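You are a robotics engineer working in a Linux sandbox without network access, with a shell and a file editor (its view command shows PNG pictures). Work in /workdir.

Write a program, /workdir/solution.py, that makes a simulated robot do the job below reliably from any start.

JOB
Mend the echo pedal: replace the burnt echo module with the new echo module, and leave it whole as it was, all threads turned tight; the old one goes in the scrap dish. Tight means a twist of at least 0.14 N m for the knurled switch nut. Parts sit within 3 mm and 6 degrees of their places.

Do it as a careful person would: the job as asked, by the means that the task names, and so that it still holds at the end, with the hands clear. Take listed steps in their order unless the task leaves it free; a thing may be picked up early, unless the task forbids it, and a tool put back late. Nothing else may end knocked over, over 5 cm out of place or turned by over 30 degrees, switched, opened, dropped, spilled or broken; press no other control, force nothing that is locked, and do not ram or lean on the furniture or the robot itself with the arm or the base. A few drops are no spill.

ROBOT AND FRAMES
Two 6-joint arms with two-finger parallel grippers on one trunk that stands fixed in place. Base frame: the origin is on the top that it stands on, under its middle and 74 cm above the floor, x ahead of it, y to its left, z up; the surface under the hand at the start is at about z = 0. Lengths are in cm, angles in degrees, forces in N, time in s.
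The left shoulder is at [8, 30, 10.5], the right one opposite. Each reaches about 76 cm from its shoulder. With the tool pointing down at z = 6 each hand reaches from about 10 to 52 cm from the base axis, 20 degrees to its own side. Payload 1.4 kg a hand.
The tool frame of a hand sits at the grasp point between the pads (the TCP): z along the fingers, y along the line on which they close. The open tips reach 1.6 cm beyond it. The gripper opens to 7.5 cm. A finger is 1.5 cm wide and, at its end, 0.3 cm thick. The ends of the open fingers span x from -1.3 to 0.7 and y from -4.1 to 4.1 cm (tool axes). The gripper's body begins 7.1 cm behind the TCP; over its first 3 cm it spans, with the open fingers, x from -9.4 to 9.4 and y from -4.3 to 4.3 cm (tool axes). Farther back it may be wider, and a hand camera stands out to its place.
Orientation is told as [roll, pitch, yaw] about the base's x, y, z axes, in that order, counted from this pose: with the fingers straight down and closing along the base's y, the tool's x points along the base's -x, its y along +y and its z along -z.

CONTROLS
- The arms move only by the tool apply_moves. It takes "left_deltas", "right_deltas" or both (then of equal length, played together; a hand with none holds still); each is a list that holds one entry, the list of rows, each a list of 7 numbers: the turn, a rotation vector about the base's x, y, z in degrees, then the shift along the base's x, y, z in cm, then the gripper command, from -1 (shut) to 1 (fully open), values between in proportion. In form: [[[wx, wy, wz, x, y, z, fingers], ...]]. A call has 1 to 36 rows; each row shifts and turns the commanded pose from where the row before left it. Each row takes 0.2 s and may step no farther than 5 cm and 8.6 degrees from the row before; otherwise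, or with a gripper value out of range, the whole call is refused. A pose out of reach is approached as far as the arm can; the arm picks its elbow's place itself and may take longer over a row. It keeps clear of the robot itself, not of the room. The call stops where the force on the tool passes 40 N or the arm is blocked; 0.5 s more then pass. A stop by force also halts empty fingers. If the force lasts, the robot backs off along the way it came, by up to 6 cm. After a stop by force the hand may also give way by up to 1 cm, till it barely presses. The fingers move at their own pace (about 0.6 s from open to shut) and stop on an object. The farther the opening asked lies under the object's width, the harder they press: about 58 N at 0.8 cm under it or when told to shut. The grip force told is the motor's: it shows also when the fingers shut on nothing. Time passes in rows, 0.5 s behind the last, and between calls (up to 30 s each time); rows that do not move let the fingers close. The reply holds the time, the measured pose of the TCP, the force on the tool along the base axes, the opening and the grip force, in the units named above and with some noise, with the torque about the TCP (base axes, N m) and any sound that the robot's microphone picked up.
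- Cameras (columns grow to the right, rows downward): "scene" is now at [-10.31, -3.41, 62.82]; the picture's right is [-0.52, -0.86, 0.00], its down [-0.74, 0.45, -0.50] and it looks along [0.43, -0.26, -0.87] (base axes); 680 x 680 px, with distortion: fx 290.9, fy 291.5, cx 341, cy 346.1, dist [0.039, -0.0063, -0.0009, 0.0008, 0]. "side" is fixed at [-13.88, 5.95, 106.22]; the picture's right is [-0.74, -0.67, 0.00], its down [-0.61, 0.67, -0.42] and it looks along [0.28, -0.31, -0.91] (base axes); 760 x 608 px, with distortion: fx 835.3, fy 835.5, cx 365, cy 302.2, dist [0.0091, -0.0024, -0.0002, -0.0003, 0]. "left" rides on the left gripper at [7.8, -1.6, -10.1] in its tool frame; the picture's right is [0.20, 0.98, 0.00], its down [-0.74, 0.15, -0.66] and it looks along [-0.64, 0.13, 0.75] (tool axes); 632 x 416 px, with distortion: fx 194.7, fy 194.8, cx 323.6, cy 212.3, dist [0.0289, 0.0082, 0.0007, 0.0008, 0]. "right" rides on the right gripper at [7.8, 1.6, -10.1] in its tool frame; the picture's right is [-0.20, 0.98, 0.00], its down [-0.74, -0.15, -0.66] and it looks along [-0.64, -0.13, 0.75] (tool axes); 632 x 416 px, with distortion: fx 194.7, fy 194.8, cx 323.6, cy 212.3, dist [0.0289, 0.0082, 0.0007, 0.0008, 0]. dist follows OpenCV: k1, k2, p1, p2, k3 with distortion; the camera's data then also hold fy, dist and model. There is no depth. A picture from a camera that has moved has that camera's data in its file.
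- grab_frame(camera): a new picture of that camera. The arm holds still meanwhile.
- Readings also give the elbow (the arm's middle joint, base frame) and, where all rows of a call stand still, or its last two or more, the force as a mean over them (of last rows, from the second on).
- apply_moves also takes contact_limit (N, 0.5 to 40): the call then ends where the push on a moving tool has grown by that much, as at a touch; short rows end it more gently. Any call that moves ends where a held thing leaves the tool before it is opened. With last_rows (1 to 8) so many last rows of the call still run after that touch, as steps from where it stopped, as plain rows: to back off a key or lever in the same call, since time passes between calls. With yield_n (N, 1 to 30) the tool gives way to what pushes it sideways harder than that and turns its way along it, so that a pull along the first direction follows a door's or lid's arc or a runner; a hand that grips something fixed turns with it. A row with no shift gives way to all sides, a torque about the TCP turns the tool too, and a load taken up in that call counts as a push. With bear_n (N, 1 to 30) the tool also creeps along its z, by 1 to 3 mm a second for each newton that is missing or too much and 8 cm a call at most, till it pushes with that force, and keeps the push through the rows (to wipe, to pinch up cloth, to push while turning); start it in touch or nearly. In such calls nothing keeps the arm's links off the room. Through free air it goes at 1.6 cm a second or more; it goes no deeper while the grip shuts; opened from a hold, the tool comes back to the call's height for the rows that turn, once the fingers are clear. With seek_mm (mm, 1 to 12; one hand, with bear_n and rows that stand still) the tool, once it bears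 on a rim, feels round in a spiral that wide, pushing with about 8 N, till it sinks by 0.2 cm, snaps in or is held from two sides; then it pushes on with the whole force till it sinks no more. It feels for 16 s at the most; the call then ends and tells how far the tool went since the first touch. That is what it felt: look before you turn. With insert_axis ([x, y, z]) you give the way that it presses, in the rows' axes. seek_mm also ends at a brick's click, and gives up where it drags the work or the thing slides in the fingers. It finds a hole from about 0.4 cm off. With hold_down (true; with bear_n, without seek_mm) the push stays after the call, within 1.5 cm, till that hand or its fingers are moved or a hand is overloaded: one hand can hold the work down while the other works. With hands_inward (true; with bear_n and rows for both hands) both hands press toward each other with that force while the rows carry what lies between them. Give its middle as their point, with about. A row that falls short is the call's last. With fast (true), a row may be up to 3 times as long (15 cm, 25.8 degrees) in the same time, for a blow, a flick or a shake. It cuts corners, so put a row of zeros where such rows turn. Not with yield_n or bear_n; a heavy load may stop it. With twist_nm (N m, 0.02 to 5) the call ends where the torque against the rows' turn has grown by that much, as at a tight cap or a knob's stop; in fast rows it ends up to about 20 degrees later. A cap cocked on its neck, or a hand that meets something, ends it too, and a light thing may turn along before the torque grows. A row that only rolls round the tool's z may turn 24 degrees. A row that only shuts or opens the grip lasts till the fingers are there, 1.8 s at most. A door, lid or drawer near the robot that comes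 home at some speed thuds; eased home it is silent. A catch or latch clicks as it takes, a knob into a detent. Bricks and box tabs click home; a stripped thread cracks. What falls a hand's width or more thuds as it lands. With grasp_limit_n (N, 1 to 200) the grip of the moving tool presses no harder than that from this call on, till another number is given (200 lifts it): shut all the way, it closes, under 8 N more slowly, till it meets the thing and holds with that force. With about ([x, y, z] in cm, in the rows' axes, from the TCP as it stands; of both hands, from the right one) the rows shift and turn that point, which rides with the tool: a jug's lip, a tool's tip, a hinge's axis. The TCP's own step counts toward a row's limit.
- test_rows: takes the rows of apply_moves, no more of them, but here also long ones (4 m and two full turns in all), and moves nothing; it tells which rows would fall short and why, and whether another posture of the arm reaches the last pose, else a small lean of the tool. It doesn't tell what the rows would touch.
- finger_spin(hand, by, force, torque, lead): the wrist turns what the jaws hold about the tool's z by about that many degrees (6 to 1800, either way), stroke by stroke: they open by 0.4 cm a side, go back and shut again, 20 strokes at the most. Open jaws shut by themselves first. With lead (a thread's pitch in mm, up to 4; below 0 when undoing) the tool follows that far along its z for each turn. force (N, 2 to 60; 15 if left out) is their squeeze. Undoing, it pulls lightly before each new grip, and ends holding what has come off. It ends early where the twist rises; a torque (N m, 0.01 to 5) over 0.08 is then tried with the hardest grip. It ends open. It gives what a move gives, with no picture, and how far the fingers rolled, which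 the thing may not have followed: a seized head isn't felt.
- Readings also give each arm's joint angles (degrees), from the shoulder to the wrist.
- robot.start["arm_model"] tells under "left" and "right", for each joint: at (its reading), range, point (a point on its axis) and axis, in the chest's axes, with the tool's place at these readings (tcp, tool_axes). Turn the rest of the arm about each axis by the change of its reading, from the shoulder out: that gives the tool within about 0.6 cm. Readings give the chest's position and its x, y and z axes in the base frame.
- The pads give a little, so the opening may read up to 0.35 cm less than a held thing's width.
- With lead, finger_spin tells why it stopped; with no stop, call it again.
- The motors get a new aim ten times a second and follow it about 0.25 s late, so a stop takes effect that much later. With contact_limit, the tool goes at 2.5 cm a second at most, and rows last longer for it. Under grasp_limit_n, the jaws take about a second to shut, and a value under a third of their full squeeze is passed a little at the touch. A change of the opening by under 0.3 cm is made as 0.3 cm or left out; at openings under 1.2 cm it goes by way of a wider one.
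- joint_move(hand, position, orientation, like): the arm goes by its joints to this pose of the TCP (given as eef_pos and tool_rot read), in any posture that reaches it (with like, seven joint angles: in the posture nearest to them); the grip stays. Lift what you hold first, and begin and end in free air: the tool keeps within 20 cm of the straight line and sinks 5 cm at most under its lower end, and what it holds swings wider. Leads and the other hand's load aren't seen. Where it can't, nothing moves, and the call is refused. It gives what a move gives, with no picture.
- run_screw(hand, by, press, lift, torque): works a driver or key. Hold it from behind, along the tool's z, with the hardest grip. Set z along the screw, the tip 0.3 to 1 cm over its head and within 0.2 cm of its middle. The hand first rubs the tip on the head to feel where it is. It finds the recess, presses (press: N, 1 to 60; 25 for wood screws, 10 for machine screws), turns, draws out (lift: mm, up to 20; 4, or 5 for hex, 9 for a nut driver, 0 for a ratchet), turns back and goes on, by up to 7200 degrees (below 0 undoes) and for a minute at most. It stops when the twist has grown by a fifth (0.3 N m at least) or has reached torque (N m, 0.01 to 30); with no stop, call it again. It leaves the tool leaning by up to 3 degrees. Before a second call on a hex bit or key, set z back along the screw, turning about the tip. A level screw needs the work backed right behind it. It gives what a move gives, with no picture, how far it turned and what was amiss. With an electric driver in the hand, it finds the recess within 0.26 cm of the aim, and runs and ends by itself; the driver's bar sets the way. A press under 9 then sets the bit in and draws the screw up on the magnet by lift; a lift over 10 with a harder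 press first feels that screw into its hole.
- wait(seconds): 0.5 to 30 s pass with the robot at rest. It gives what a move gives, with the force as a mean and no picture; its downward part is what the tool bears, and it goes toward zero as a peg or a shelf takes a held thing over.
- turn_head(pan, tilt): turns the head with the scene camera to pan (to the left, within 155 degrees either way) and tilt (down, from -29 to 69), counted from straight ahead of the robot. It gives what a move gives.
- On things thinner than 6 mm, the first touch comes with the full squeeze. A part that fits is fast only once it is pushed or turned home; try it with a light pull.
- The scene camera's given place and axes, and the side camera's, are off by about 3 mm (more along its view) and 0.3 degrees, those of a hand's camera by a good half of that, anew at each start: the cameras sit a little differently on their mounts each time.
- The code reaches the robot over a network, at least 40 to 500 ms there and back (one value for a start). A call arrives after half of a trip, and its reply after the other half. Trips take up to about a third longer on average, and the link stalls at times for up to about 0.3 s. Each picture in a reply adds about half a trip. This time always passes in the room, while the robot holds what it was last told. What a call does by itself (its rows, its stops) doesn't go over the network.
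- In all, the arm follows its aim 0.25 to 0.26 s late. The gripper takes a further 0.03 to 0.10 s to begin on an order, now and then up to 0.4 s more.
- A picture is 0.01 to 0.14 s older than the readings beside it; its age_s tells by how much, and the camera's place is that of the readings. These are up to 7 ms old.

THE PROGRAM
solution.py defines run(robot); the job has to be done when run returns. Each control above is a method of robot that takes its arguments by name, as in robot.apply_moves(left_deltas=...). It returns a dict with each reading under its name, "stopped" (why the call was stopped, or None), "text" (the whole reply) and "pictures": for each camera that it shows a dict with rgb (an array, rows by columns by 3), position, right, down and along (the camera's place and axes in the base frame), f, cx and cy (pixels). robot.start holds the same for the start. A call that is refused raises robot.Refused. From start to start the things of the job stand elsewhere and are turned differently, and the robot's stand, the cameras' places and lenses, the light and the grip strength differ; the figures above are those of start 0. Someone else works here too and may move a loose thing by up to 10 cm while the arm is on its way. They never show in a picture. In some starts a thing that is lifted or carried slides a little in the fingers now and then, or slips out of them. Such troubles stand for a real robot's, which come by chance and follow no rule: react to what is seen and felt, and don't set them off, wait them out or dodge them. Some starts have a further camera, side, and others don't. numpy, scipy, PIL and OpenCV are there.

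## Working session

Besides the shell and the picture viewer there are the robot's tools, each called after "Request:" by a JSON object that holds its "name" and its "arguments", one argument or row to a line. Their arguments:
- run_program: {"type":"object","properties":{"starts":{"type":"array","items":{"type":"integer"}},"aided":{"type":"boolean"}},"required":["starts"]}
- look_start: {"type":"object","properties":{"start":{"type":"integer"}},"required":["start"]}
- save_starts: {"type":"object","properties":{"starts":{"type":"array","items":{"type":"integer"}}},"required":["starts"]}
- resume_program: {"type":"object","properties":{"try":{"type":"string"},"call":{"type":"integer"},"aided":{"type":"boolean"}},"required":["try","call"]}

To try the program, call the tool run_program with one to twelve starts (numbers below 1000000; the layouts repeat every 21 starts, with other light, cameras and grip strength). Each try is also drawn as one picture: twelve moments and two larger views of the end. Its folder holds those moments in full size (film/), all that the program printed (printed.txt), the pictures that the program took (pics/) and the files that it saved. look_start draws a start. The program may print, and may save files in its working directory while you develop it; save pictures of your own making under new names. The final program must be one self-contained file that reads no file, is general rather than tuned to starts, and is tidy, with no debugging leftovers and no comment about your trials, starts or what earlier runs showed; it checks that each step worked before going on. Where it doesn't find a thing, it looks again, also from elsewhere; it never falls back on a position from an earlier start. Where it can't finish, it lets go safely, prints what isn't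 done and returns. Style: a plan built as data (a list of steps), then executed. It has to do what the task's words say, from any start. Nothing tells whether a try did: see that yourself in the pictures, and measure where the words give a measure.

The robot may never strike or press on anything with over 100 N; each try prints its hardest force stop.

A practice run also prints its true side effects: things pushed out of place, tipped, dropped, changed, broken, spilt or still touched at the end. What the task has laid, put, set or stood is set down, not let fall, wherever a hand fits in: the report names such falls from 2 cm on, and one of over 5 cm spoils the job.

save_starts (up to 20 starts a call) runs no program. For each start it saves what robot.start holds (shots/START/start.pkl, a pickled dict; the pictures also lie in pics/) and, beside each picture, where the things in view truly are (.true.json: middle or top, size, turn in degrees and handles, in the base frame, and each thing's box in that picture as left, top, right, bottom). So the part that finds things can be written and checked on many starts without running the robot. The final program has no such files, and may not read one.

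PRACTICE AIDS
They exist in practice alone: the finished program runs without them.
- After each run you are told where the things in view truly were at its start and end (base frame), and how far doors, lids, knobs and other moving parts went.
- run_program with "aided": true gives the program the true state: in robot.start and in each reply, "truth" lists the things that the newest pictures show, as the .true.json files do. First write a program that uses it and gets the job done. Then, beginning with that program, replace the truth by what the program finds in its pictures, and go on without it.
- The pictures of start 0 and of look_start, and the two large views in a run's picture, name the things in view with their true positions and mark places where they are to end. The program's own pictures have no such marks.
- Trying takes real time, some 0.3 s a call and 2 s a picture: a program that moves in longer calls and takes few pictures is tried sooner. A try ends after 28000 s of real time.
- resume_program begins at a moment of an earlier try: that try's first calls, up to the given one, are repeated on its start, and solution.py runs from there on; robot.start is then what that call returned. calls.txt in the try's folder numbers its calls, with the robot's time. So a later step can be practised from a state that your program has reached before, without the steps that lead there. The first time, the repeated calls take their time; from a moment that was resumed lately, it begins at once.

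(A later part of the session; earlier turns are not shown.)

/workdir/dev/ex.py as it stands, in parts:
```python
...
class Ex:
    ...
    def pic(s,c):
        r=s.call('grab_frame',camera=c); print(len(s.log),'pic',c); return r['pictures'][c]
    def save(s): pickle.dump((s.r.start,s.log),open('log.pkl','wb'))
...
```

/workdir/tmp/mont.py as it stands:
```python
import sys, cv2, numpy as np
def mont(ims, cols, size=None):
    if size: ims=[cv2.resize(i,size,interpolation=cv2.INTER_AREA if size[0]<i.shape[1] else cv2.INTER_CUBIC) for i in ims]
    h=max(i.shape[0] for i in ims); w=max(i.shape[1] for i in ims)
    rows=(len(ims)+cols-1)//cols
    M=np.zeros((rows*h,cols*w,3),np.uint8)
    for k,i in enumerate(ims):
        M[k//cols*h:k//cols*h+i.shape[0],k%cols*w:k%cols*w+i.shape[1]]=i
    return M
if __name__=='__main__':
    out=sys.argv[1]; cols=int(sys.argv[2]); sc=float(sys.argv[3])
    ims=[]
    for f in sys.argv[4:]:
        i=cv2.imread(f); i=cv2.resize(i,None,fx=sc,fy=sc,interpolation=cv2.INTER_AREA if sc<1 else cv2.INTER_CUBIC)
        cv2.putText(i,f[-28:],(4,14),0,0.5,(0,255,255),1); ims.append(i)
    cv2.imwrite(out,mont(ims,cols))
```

```bash
cd /workdir; cut -c1-150 runs/004_start8/printed.txt | head -40; cd runs/004_start8/pics; python3 ../../../tmp/mont.py /workdir/tmp/m1.png 3 1 003_right.png 006_right.png 044_right.png 048_right.png 052_right.png 054_right.png 057_right.png 060_left.png 063_right.png;  python3 ../../../tmp/mont.py /workdir/tmp/m2.png 2 1 004_side.png 055_side.png 061_scene.png 062_side.png
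```

```text
1  t 1.3 right [24.92, -29.66, 12.39] [0.3, 1.5, 0.1] cmd-p [-0.35  0.01  0.08] [-0.   0.1  0. ] F [4.9, 0.3, 1.3] M [-0.01, 0.0, -0.04] w 7.5 0.1 q [
2  t 3.9 right [24.15, -7.71, 11.93] [0.2, 0.2, 12.7] cmd-p [ 0.25 -0.09  0.07] [-0.2 -0.2  0.3] F [-2.3, -5.0, -2.5] M [0.07, 0.02, 0.03] w 7.5 0.0 q
3 pic right
4 pic side
5  t 6.1 right [24.19, -7.62, 8.7] [0.3, 0.2, 12.7] cmd-p [ 0.21 -0.18 -0.2 ] [-0.2 -0.3  0.3] F [1.4, 1.3, 0.6] M [0.01, 0.09, 0.01] w 7.5 0.0 q [45.
6 pic right
7 ax0 1 t 7.6 right [24.32, -7.69, 8.65] [0.2, 0.2, 12.6] cmd-p [ 0.23 -0.11 -0.15] [-0.2 -0.2  0.4] F [-4.0, -2.9, -0.4] M [0.01, 0.09, -0.07] w 7.5 
8 ax0 1 t 8.6 right [24.36, -7.72, 8.52] [0.0, 0.5, 12.6] cmd-p [ 0.34 -0.08 -0.02] [ 0.1 -0.5  0.4] F [-1.6, -1.0, 0.8] M [0.02, 0.04, -0.03] w 7.5 0
9 ax0 1 t 9.7 right [24.54, -7.66, 8.6] [0.1, 0.3, 12.5] cmd-p [ 0.31 -0.14 -0.1 ] [-0.  -0.3  0.5] F [-1.9, -1.0, -1.1] M [0.0, 0.06, -0.07] w 7.5 0.
10 ax0 1 t 10.7 right [24.76, -7.66, 8.62] [0.2, 0.2, 12.5] cmd-p [ 0.24 -0.14 -0.12] [-0.2 -0.2  0.5] F [-1.4, -0.5, 0.0] M [0.02, -0.01, -0.05] w 7.
11 ax0 1 t 11.7 right [24.96, -7.62, 8.63] [0.2, 0.2, 12.5] cmd-p [ 0.19 -0.18 -0.13] [-0.2 -0.2  0.5] F [-3.1, -3.2, -1.3] M [0.04, 0.0, -0.04] w 7.5
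12 pic right
13 ax0 -1 t 13.2 right [24.94, -7.59, 8.63] [0.2, 0.2, 12.5] cmd-p [ 0.06 -0.21 -0.13] [-0.2 -0.2  0.5] F [-0.3, 1.5, 1.0] M [0.04, 0.04, -0.05] w 7.5
14 ax0 -1 t 14.2 right [24.81, -7.66, 8.55] [0.1, 0.4, 12.6] cmd-p [ 0.04 -0.14 -0.05] [-0.  -0.4  0.4] F [1.1, 0.9, 1.6] M [0.04, 0.08, -0.02] w 7.5 
15 ax0 -1 t 15.2 right [24.72, -7.64, 8.52] [0.1, 0.4, 12.7] cmd-p [-0.02 -0.16 -0.02] [-0.  -0.4  0.3] F [6.6, 4.2, 2.0] M [-0.03, 0.03, 0.08] w 7.5 
16 ax0 -1 t 16.2 right [24.6, -7.74, 8.48] [0.1, 0.5, 12.7] cmd-p [-0.05 -0.06  0.02] [ 0.  -0.5  0.3] F [4.0, 1.8, 3.0] M [-0.02, 0.12, 0.08] w 7.5 0
17 ax0 -1 t 17.3 right [24.48, -7.72, 8.53] [0.1, 0.4, 12.7] cmd-p [-0.08 -0.08 -0.03] [-0.  -0.4  0.3] F [4.8, 4.1, 1.9] M [-0.01, 0.06, 0.07] w 7.5 
18 pic right
19 ax1 1 t 18.8 right [24.35, -7.68, 8.49] [0.0, 0.6, 12.7] cmd-p [0.05 0.03 0.01] [ 0.1 -0.6  0.3] F [0.5, -0.1, -0.7] M [0.03, 0.01, 0.03] w 7.5 0.0
20 ax1 1 t 19.8 right [24.33, -7.58, 8.54] [0.1, 0.4, 12.7] cmd-p [ 0.07  0.08 -0.04] [-0.  -0.4  0.3] F [-0.5, -1.8, -0.5] M [0.04, 0.0, 0.03] w 7.5 
21 ax1 1 t 20.8 right [24.34, -7.5, 8.55] [0.1, 0.4, 12.7] cmd-p [ 0.06  0.15 -0.05] [-0.  -0.4  0.3] F [0.0, -1.7, -0.6] M [0.0, 0.03, 0.02] w 7.5 0.
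22 ax1 1 t 21.8 right [24.38, -7.24, 8.58] [0.2, 0.3, 12.8] cmd-p [ 0.02  0.04 -0.08] [-0.1 -0.3  0.2] F [-0.8, -1.9, -0.8] M [0.04, 0.06, 0.05] w 7.5
23 ax1 1 t 22.9 right [24.39, -7.11, 8.56] [0.2, 0.3, 12.8] cmd-p [ 0.01  0.06 -0.06] [-0.1 -0.3  0.2] F [-1.8, -2.0, -0.6] M [0.03, 0.04, -0.01] w 7.
24 pic right
25 ax1 -1 t 24.4 right [24.43, -7.15, 8.56] [0.2, 0.3, 12.7] cmd-p [-0.03 -0.05 -0.06] [-0.1 -0.3  0.3] F [2.4, 2.7, 0.6] M [0.01, 0.06, -0.01] w 7.5 
26 ax1 -1 t 25.4 right [24.31, -7.26, 8.42] [0.0, 0.5, 12.7] cmd-p [ 0.09 -0.09  0.08] [ 0.1 -0.5  0.3] F [1.4, 1.4, 0.1] M [0.0, 0.05, -0.01] w 7.5 0
27 ax1 -1 t 26.4 right [24.27, -7.31, 8.44] [0.0, 0.5, 12.7] cmd-p [ 0.13 -0.19  0.06] [ 0.1 -0.5  0.3] F [0.4, -0.8, 1.9] M [-0.02, 0.1, 0.02] w 7.5 
28 ax1 -1 t 27.4 right [24.3, -7.48, 8.41] [0.0, 0.6, 12.6] cmd-p [ 0.1  -0.17  0.09] [ 0.1 -0.6  0.4] F [0.9, 2.2, 0.6] M [0.03, 0.02, -0.03] w 7.5 0
29 ax1 -1 t 28.4 right [24.26, -7.65, 8.41] [0.0, 0.5, 12.6] cmd-p [ 0.14 -0.15  0.09] [ 0.1 -0.5  0.4] F [3.0, 5.8, 2.2] M [-0.02, 0.11, -0.13] w 7.5
30 pic right
31 ax2 1 t 29.9 right [24.21, -7.67, 8.47] [-0.1, 0.6, 12.6] cmd-p [ 0.19 -0.13  0.18] [ 0.2 -0.6  0.4] F [-1.9, -1.1, -1.6] M [0.1, -0.01, 0.01] w 7.
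32 ax2 1 t 31.0 right [24.27, -7.66, 8.64] [0.0, 0.6, 12.6] cmd-p [ 0.13 -0.14  0.16] [ 0.1 -0.6  0.4] F [-1.3, 0.1, -1.3] M [0.05, 0.0, -0.04] w 7.5 
33 ax2 1 t 32.0 right [24.24, -7.7, 8.73] [-0.1, 0.6, 12.5] cmd-p [ 0.16 -0.1   0.22] [ 0.2 -0.6  0.5] F [-4.7, -3.2, -3.9] M [0.06, 0.01, -0.03] w 7.
34 ax2 1 t 33.0 right [24.27, -7.67, 8.95] [0.0, 0.5, 12.5] cmd-p [ 0.13 -0.13  0.15] [ 0.1 -0.5  0.5] F [-1.0, -0.9, -2.1] M [0.02, -0.01, -0.02] w 7
35 ax2 1 t 34.0 right [24.28, -7.69, 9.08] [-0.1, 0.6, 12.5] cmd-p [ 0.12 -0.11  0.17] [ 0.2 -0.6  0.5] F [0.2, 0.7, -2.4] M [0.04, 0.0, -0.02] w 7.5 
36 pic right
37 ax2 -1 t 35.5 right [24.28, -7.65, 9.06] [0.0, 0.5, 12.6] cmd-p [ 0.12 -0.15  0.04] [ 0.1 -0.5  0.4] F [1.0, 1.2, -0.5] M [0.02, 0.02, 0.0] w 7.5 0
38 ax2 -1 t 36.5 right [24.28, -7.65, 8.92] [0.0, 0.5, 12.6] cmd-p [ 0.12 -0.15  0.03] [ 0.1 -0.5  0.4] F [-0.8, -0.7, 0.8] M [0.02, 0.05, 0.0] w 7.5 
39 ax2 -1 t 37.6 right [24.21, -7.66, 8.8] [0.0, 0.5, 12.7] cmd-p [ 0.19 -0.14  0.  ] [ 0.1 -0.5  0.3] F [-0.4, -0.3, 0.2] M [-0.03, 0.06, 0.03] w 7.5
40 ax2 -1 t 38.6 right [24.27, -7.61, 8.69] [0.1, 0.4, 12.7] cmd-p [ 0.13 -0.19 -0.04] [-0.  -0.4  0.3] F [2.2, 1.6, 1.8] M [-0.05, 0.09, 0.02] w 7.5 [ WARN:0@0.016] global loadsave.cpp:275 findDecoder imread_('006_right.png'): can't open/read file: check file path/integrity
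Traceback (most recent call last):
  File "/workdir/runs/004_start8/pics/../../../tmp/mont.py", line 14, in <module>
    i=cv2.imread(f); i=cv2.resize(i,None,fx=sc,fy=sc,interpolation=cv2.INTER_AREA if sc<1 else cv2.INTER_CUBIC)
                       ~~~~~~~~~~^^^^^^^^^^^^^^^^^^^^^^^^^^^^^^^^^^^^^^^^^^^^^^^^^^^^^^^^^^^^^^^^^^^^^^^^^^^^^^
cv2.error: OpenCV(4.12.0) /io/opencv/modules/imgproc/src/resize.cpp:4208: error: (-215:Assertion failed) !ssize.empty() in function 'resize'

[ WARN:0@0.023] global loadsave.cpp:275 findDecoder imread_('055_side.png'): can't open/read file: check file path/integrity
Traceback (most recent call last):
  File "/workdir/runs/004_start8/pics/../../../tmp/mont.py", line 14, in <module>
    i=cv2.imread(f); i=cv2.resize(i,None,fx=sc,fy=sc,interpolation=cv2.INTER_AREA if sc<1 else cv2.INTER_CUBIC)
                       ~~~~~~~~~~^^^^^^^^^^^^^^^^^^^^^^^^^^^^^^^^^^^^^^^^^^^^^^^^^^^^^^^^^^^^^^^^^^^^^^^^^^^^^^
cv2.error: OpenCV(4.12.0) /io/opencv/modules/imgproc/src/resize.cpp:4208: error: (-215:Assertion failed) !ssize.empty() in function 'resize'
```

View /workdir/tmp/m1.png

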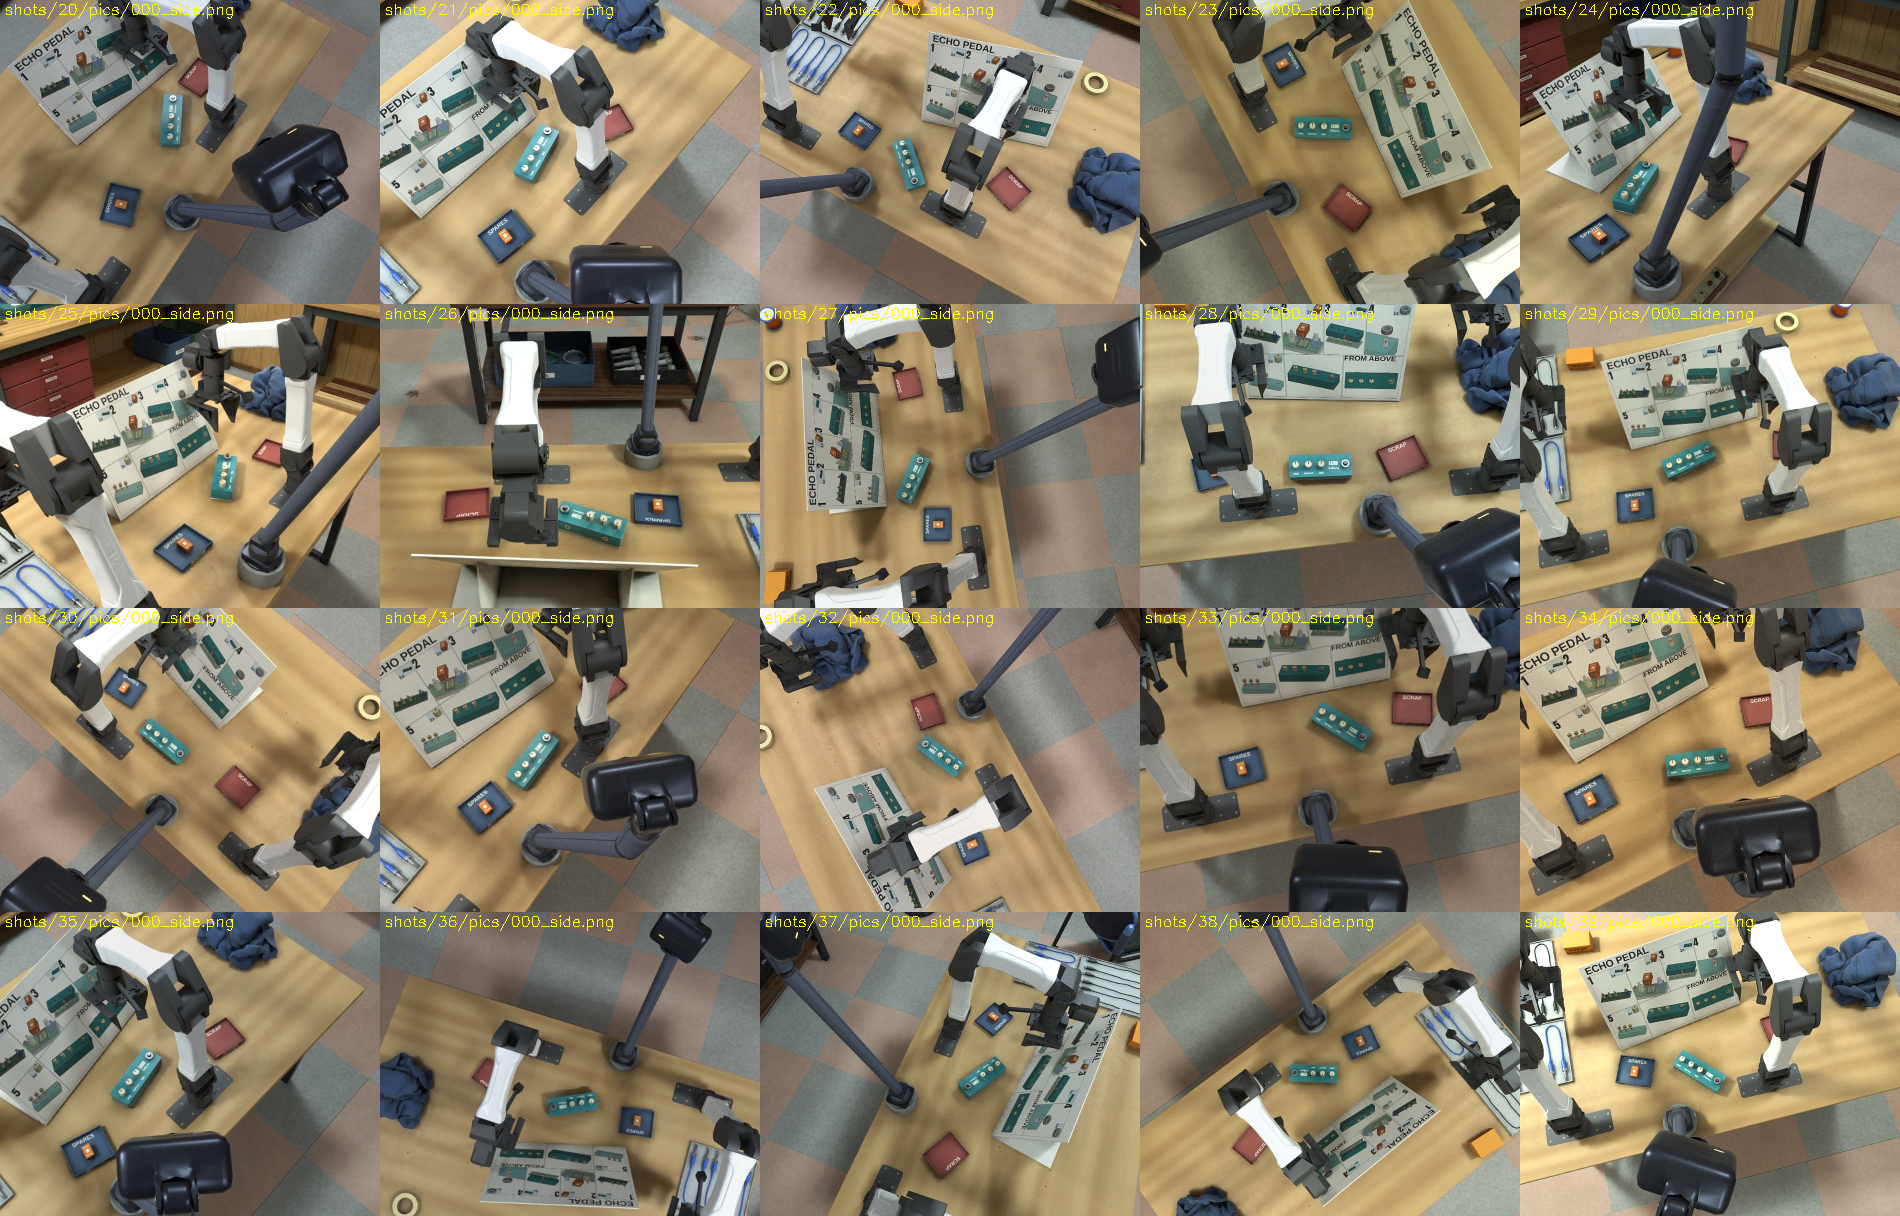

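View /workdir/tmp/m2.png

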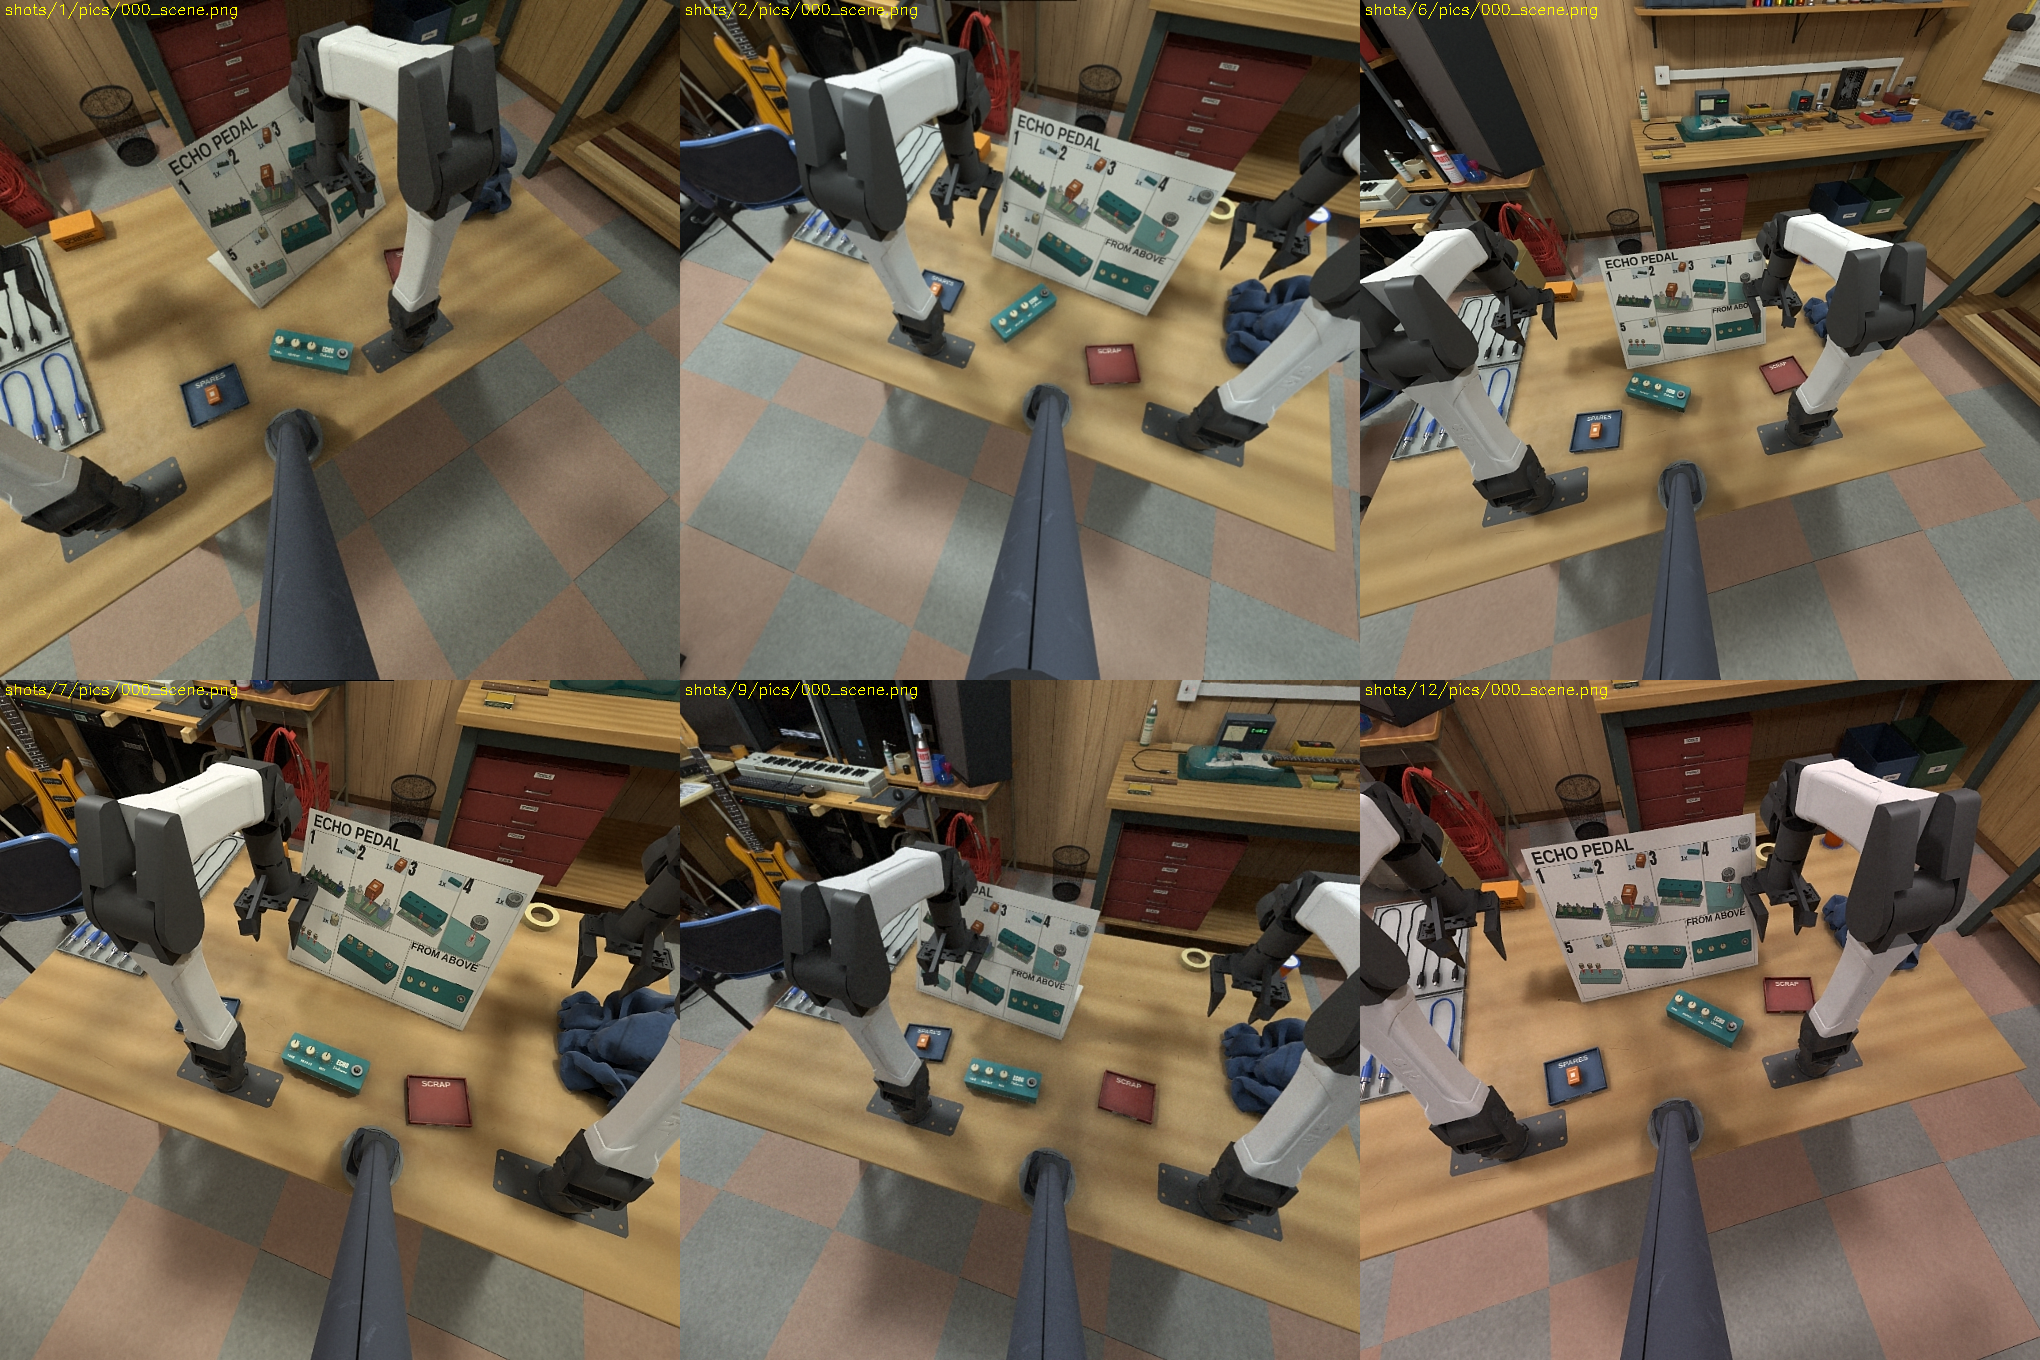

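```bash
cd /workdir; ls runs/004_start8 runs/004_start8/pics | tr '\n' ' '; cat > dev/view.py <<'E'
import sys, pickle, cv2, numpy as np, glob
sys.path.insert(0,'/workdir/tmp')
from mont import mont
def load(run):
    d=glob.glob(f'/workdir/runs/{int(run):03d}_*')[0]
    return pickle.load(open(d+'/log.pkl','rb'))
def pics(run):
    st,log=load(run); out={}
    for i,l in enumerate(log):
        for c,p in l[2].get('pictures',{}).items(): p['cam']=c; out[i+1]=p
    return out
if __name__=='__main__':
    # view.py run cols scale [crop x0,y0,x1,y1|-] n n n
    P=pics(sys.argv[1]); cols=int(sys.argv[2]); sc=float(sys.argv[3]); ims=[]
    for n in sys.argv[5:] or P:
        i=P[int(n)]['rgb'][...,::-1].copy()
        if sys.argv[4]!='-':
            x0,y0,x1,y1=map(int,sys.argv[4].split(',')); i=i[y0:y1,x0:x1]
        i=cv2.resize(i,None,fx=sc,fy=sc,interpolation=cv2.INTER_AREA if sc<1 else cv2.INTER_CUBIC)
        cv2.putText(i,str(n),(4,14),0,0.5,(0,255,255),1); ims.append(i)
    cv2.imwrite('/workdir/tmp/v.png',mont(ims,cols))
E
python3 dev/view.py 4 3 1 - 3 6 44 48 52 54 57 60 63
```

```text
runs/004_start8: calls.txt film film.png log.pkl pics printed.txt solution.py  runs/004_start8/pics: 000_left.json 000_left.png 000_right.json 000_right.png 000_scene.json 000_scene.png 000_side.json 000_side.png 003_right.json 003_right.png 004_side.json 004_side.png 007_right.json 007_right.png 014_right.json 014_right.png 021_right.json 021_right.png 028_right.json 028_right.png 035_right.json 035_right.png 042_right.json 042_right.png 049_right.json 049_right.png 051_right.json 051_right.png 053_right.json 053_right.png 056_right.json 056_right.png 058_right.json 058_right.png 060_right.json 060_right.png 063_right.json 063_right.png 064_side.json 064_side.png 066_right.json 066_right.png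 070_left.json 070_left.png 071_scene.json 071_scene.png 072_side.json 072_side.png 073_right.json 073_right.png 
```

View /workdir/tmp/v.png

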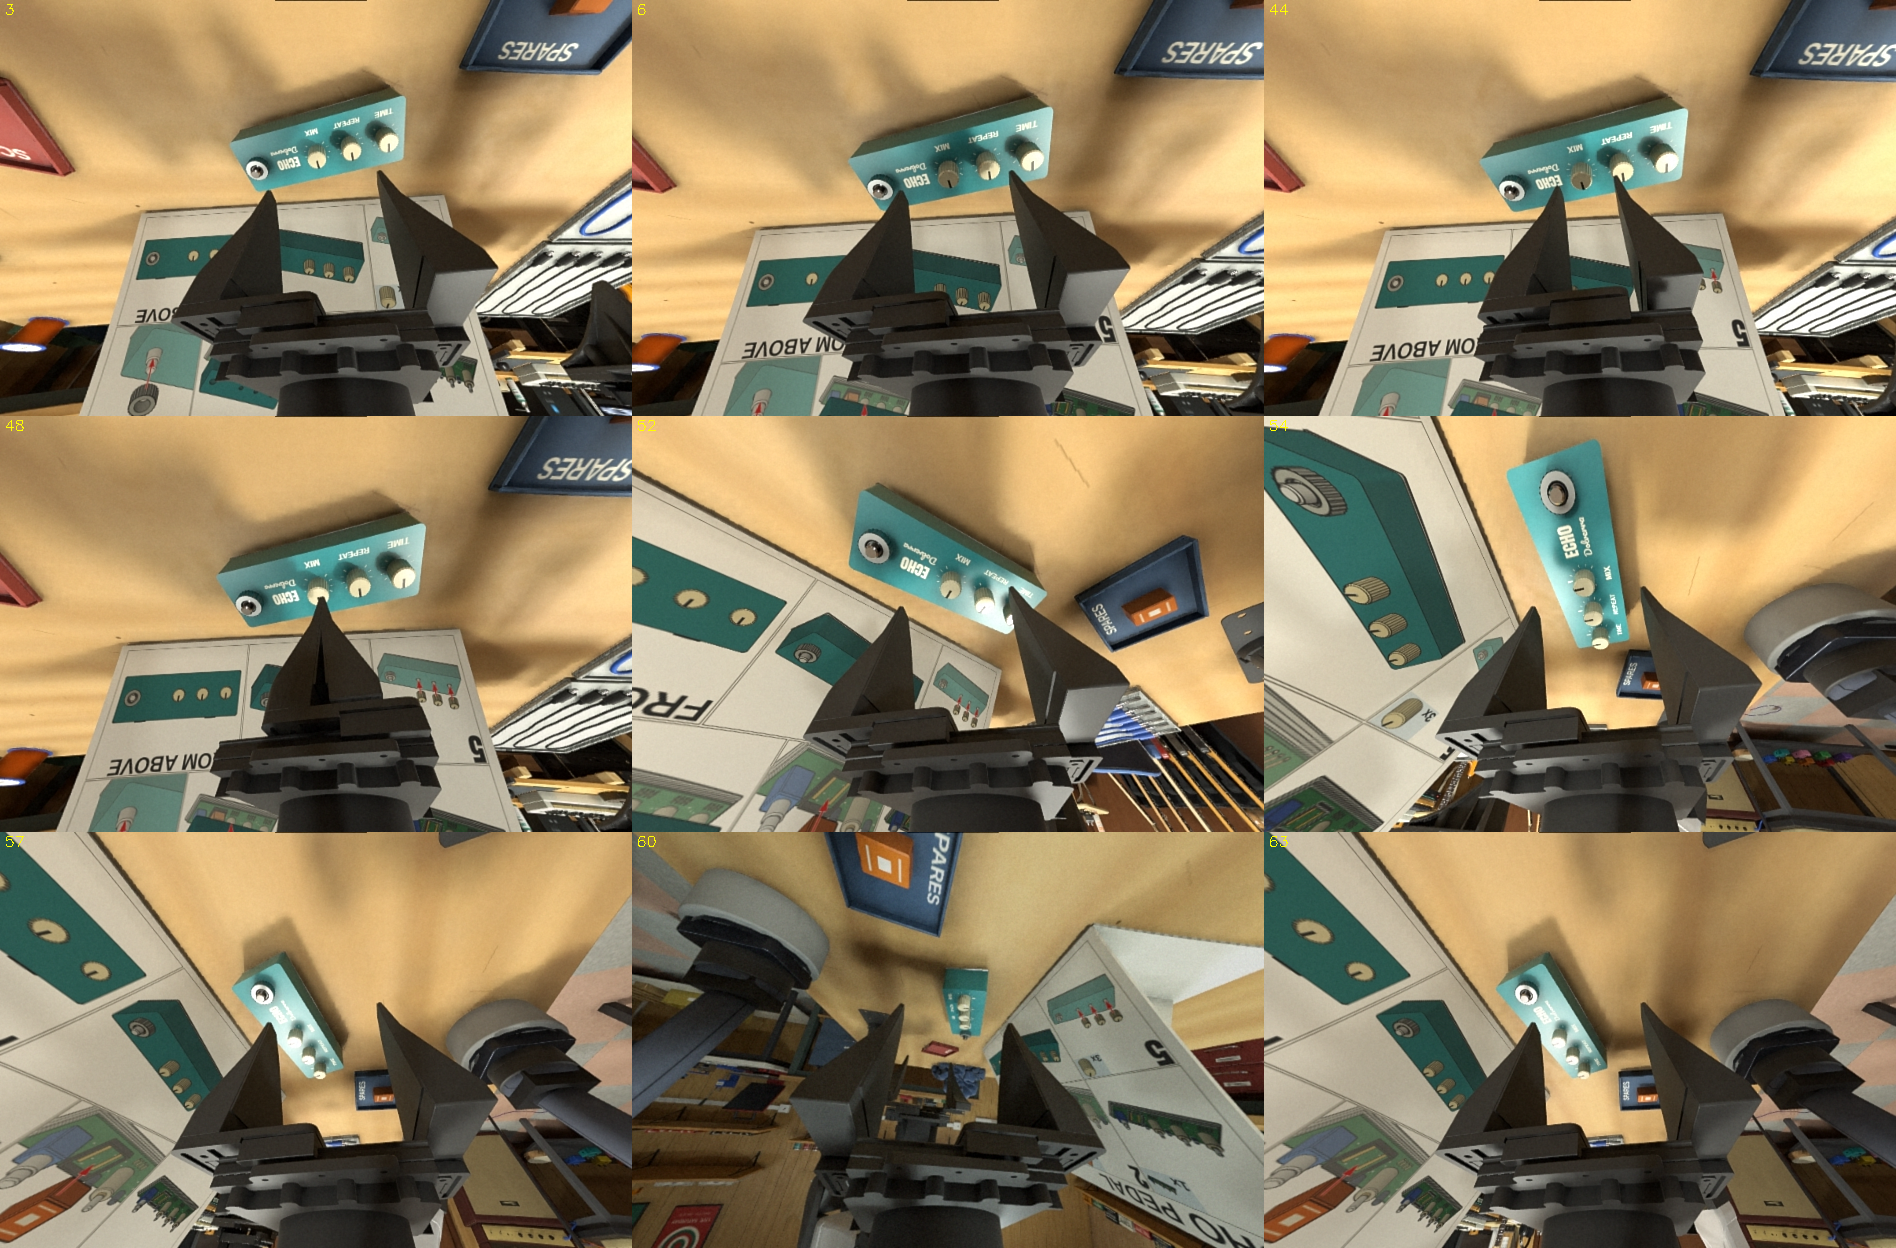

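```bash
cd /workdir; python3 dev/view.py 4 2 1.3 - 55 62
```

```text
(no output)
```

View /workdir/tmp/v.png

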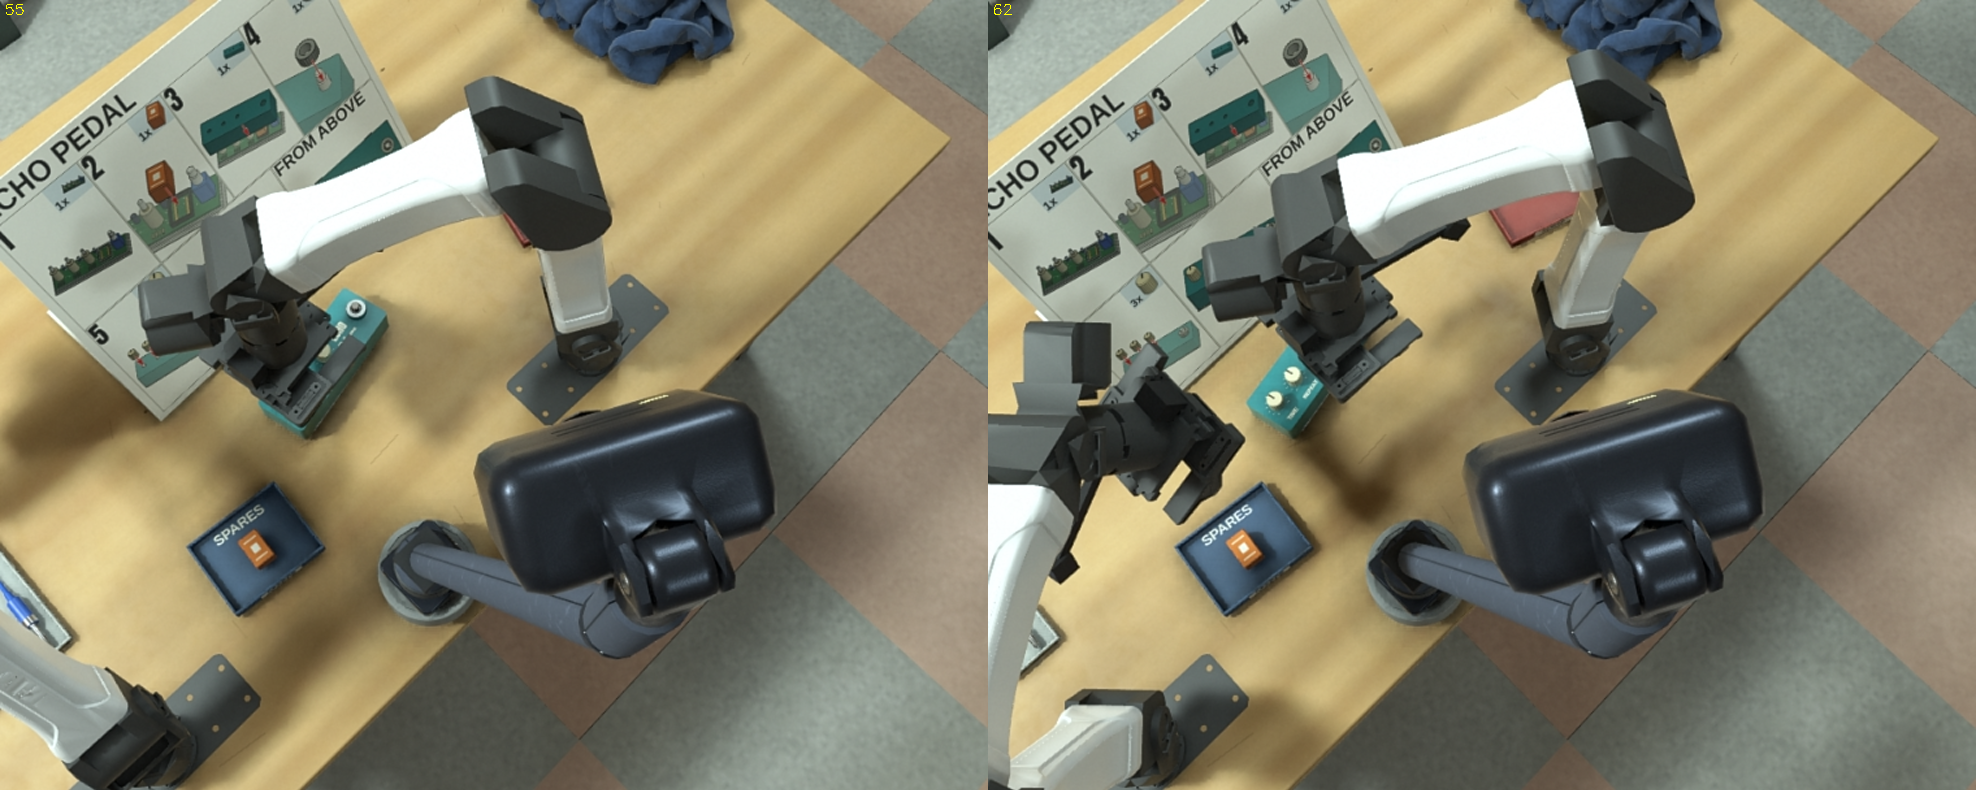

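```bash
cd /workdir; python3 - <<'E'
import sys; sys.path.insert(0,'dev')
from view import *
P=pics(4)
a=cv2.resize(P[44]['rgb'][80:230,200:440,::-1],None,fx=4.4,fy=4.4,interpolation=cv2.INTER_CUBIC)
b=cv2.resize(P[54]['rgb'][10:250,230:400,::-1],None,fx=4,fy=4,interpolation=cv2.INTER_CUBIC)
c=cv2.resize(P[60]['rgb'][125:215,280:390,::-1],None,fx=3.3,fy=3.3,interpolation=cv2.INTER_CUBIC)
M=np.zeros((960,1056+680,3),np.uint8); M[:660,:1056]=a; M[:,1056:]=b; M[660:660+c.shape[0],:c.shape[1]]=c
d=cv2.resize(P[60]['rgb'][0:75,200:330,::-1],None,fx=4,fy=4,interpolation=cv2.INTER_CUBIC); M[660:,400:400+520]=d
cv2.imwrite('tmp/v.png',M)
E
```

```text
(no output)
```

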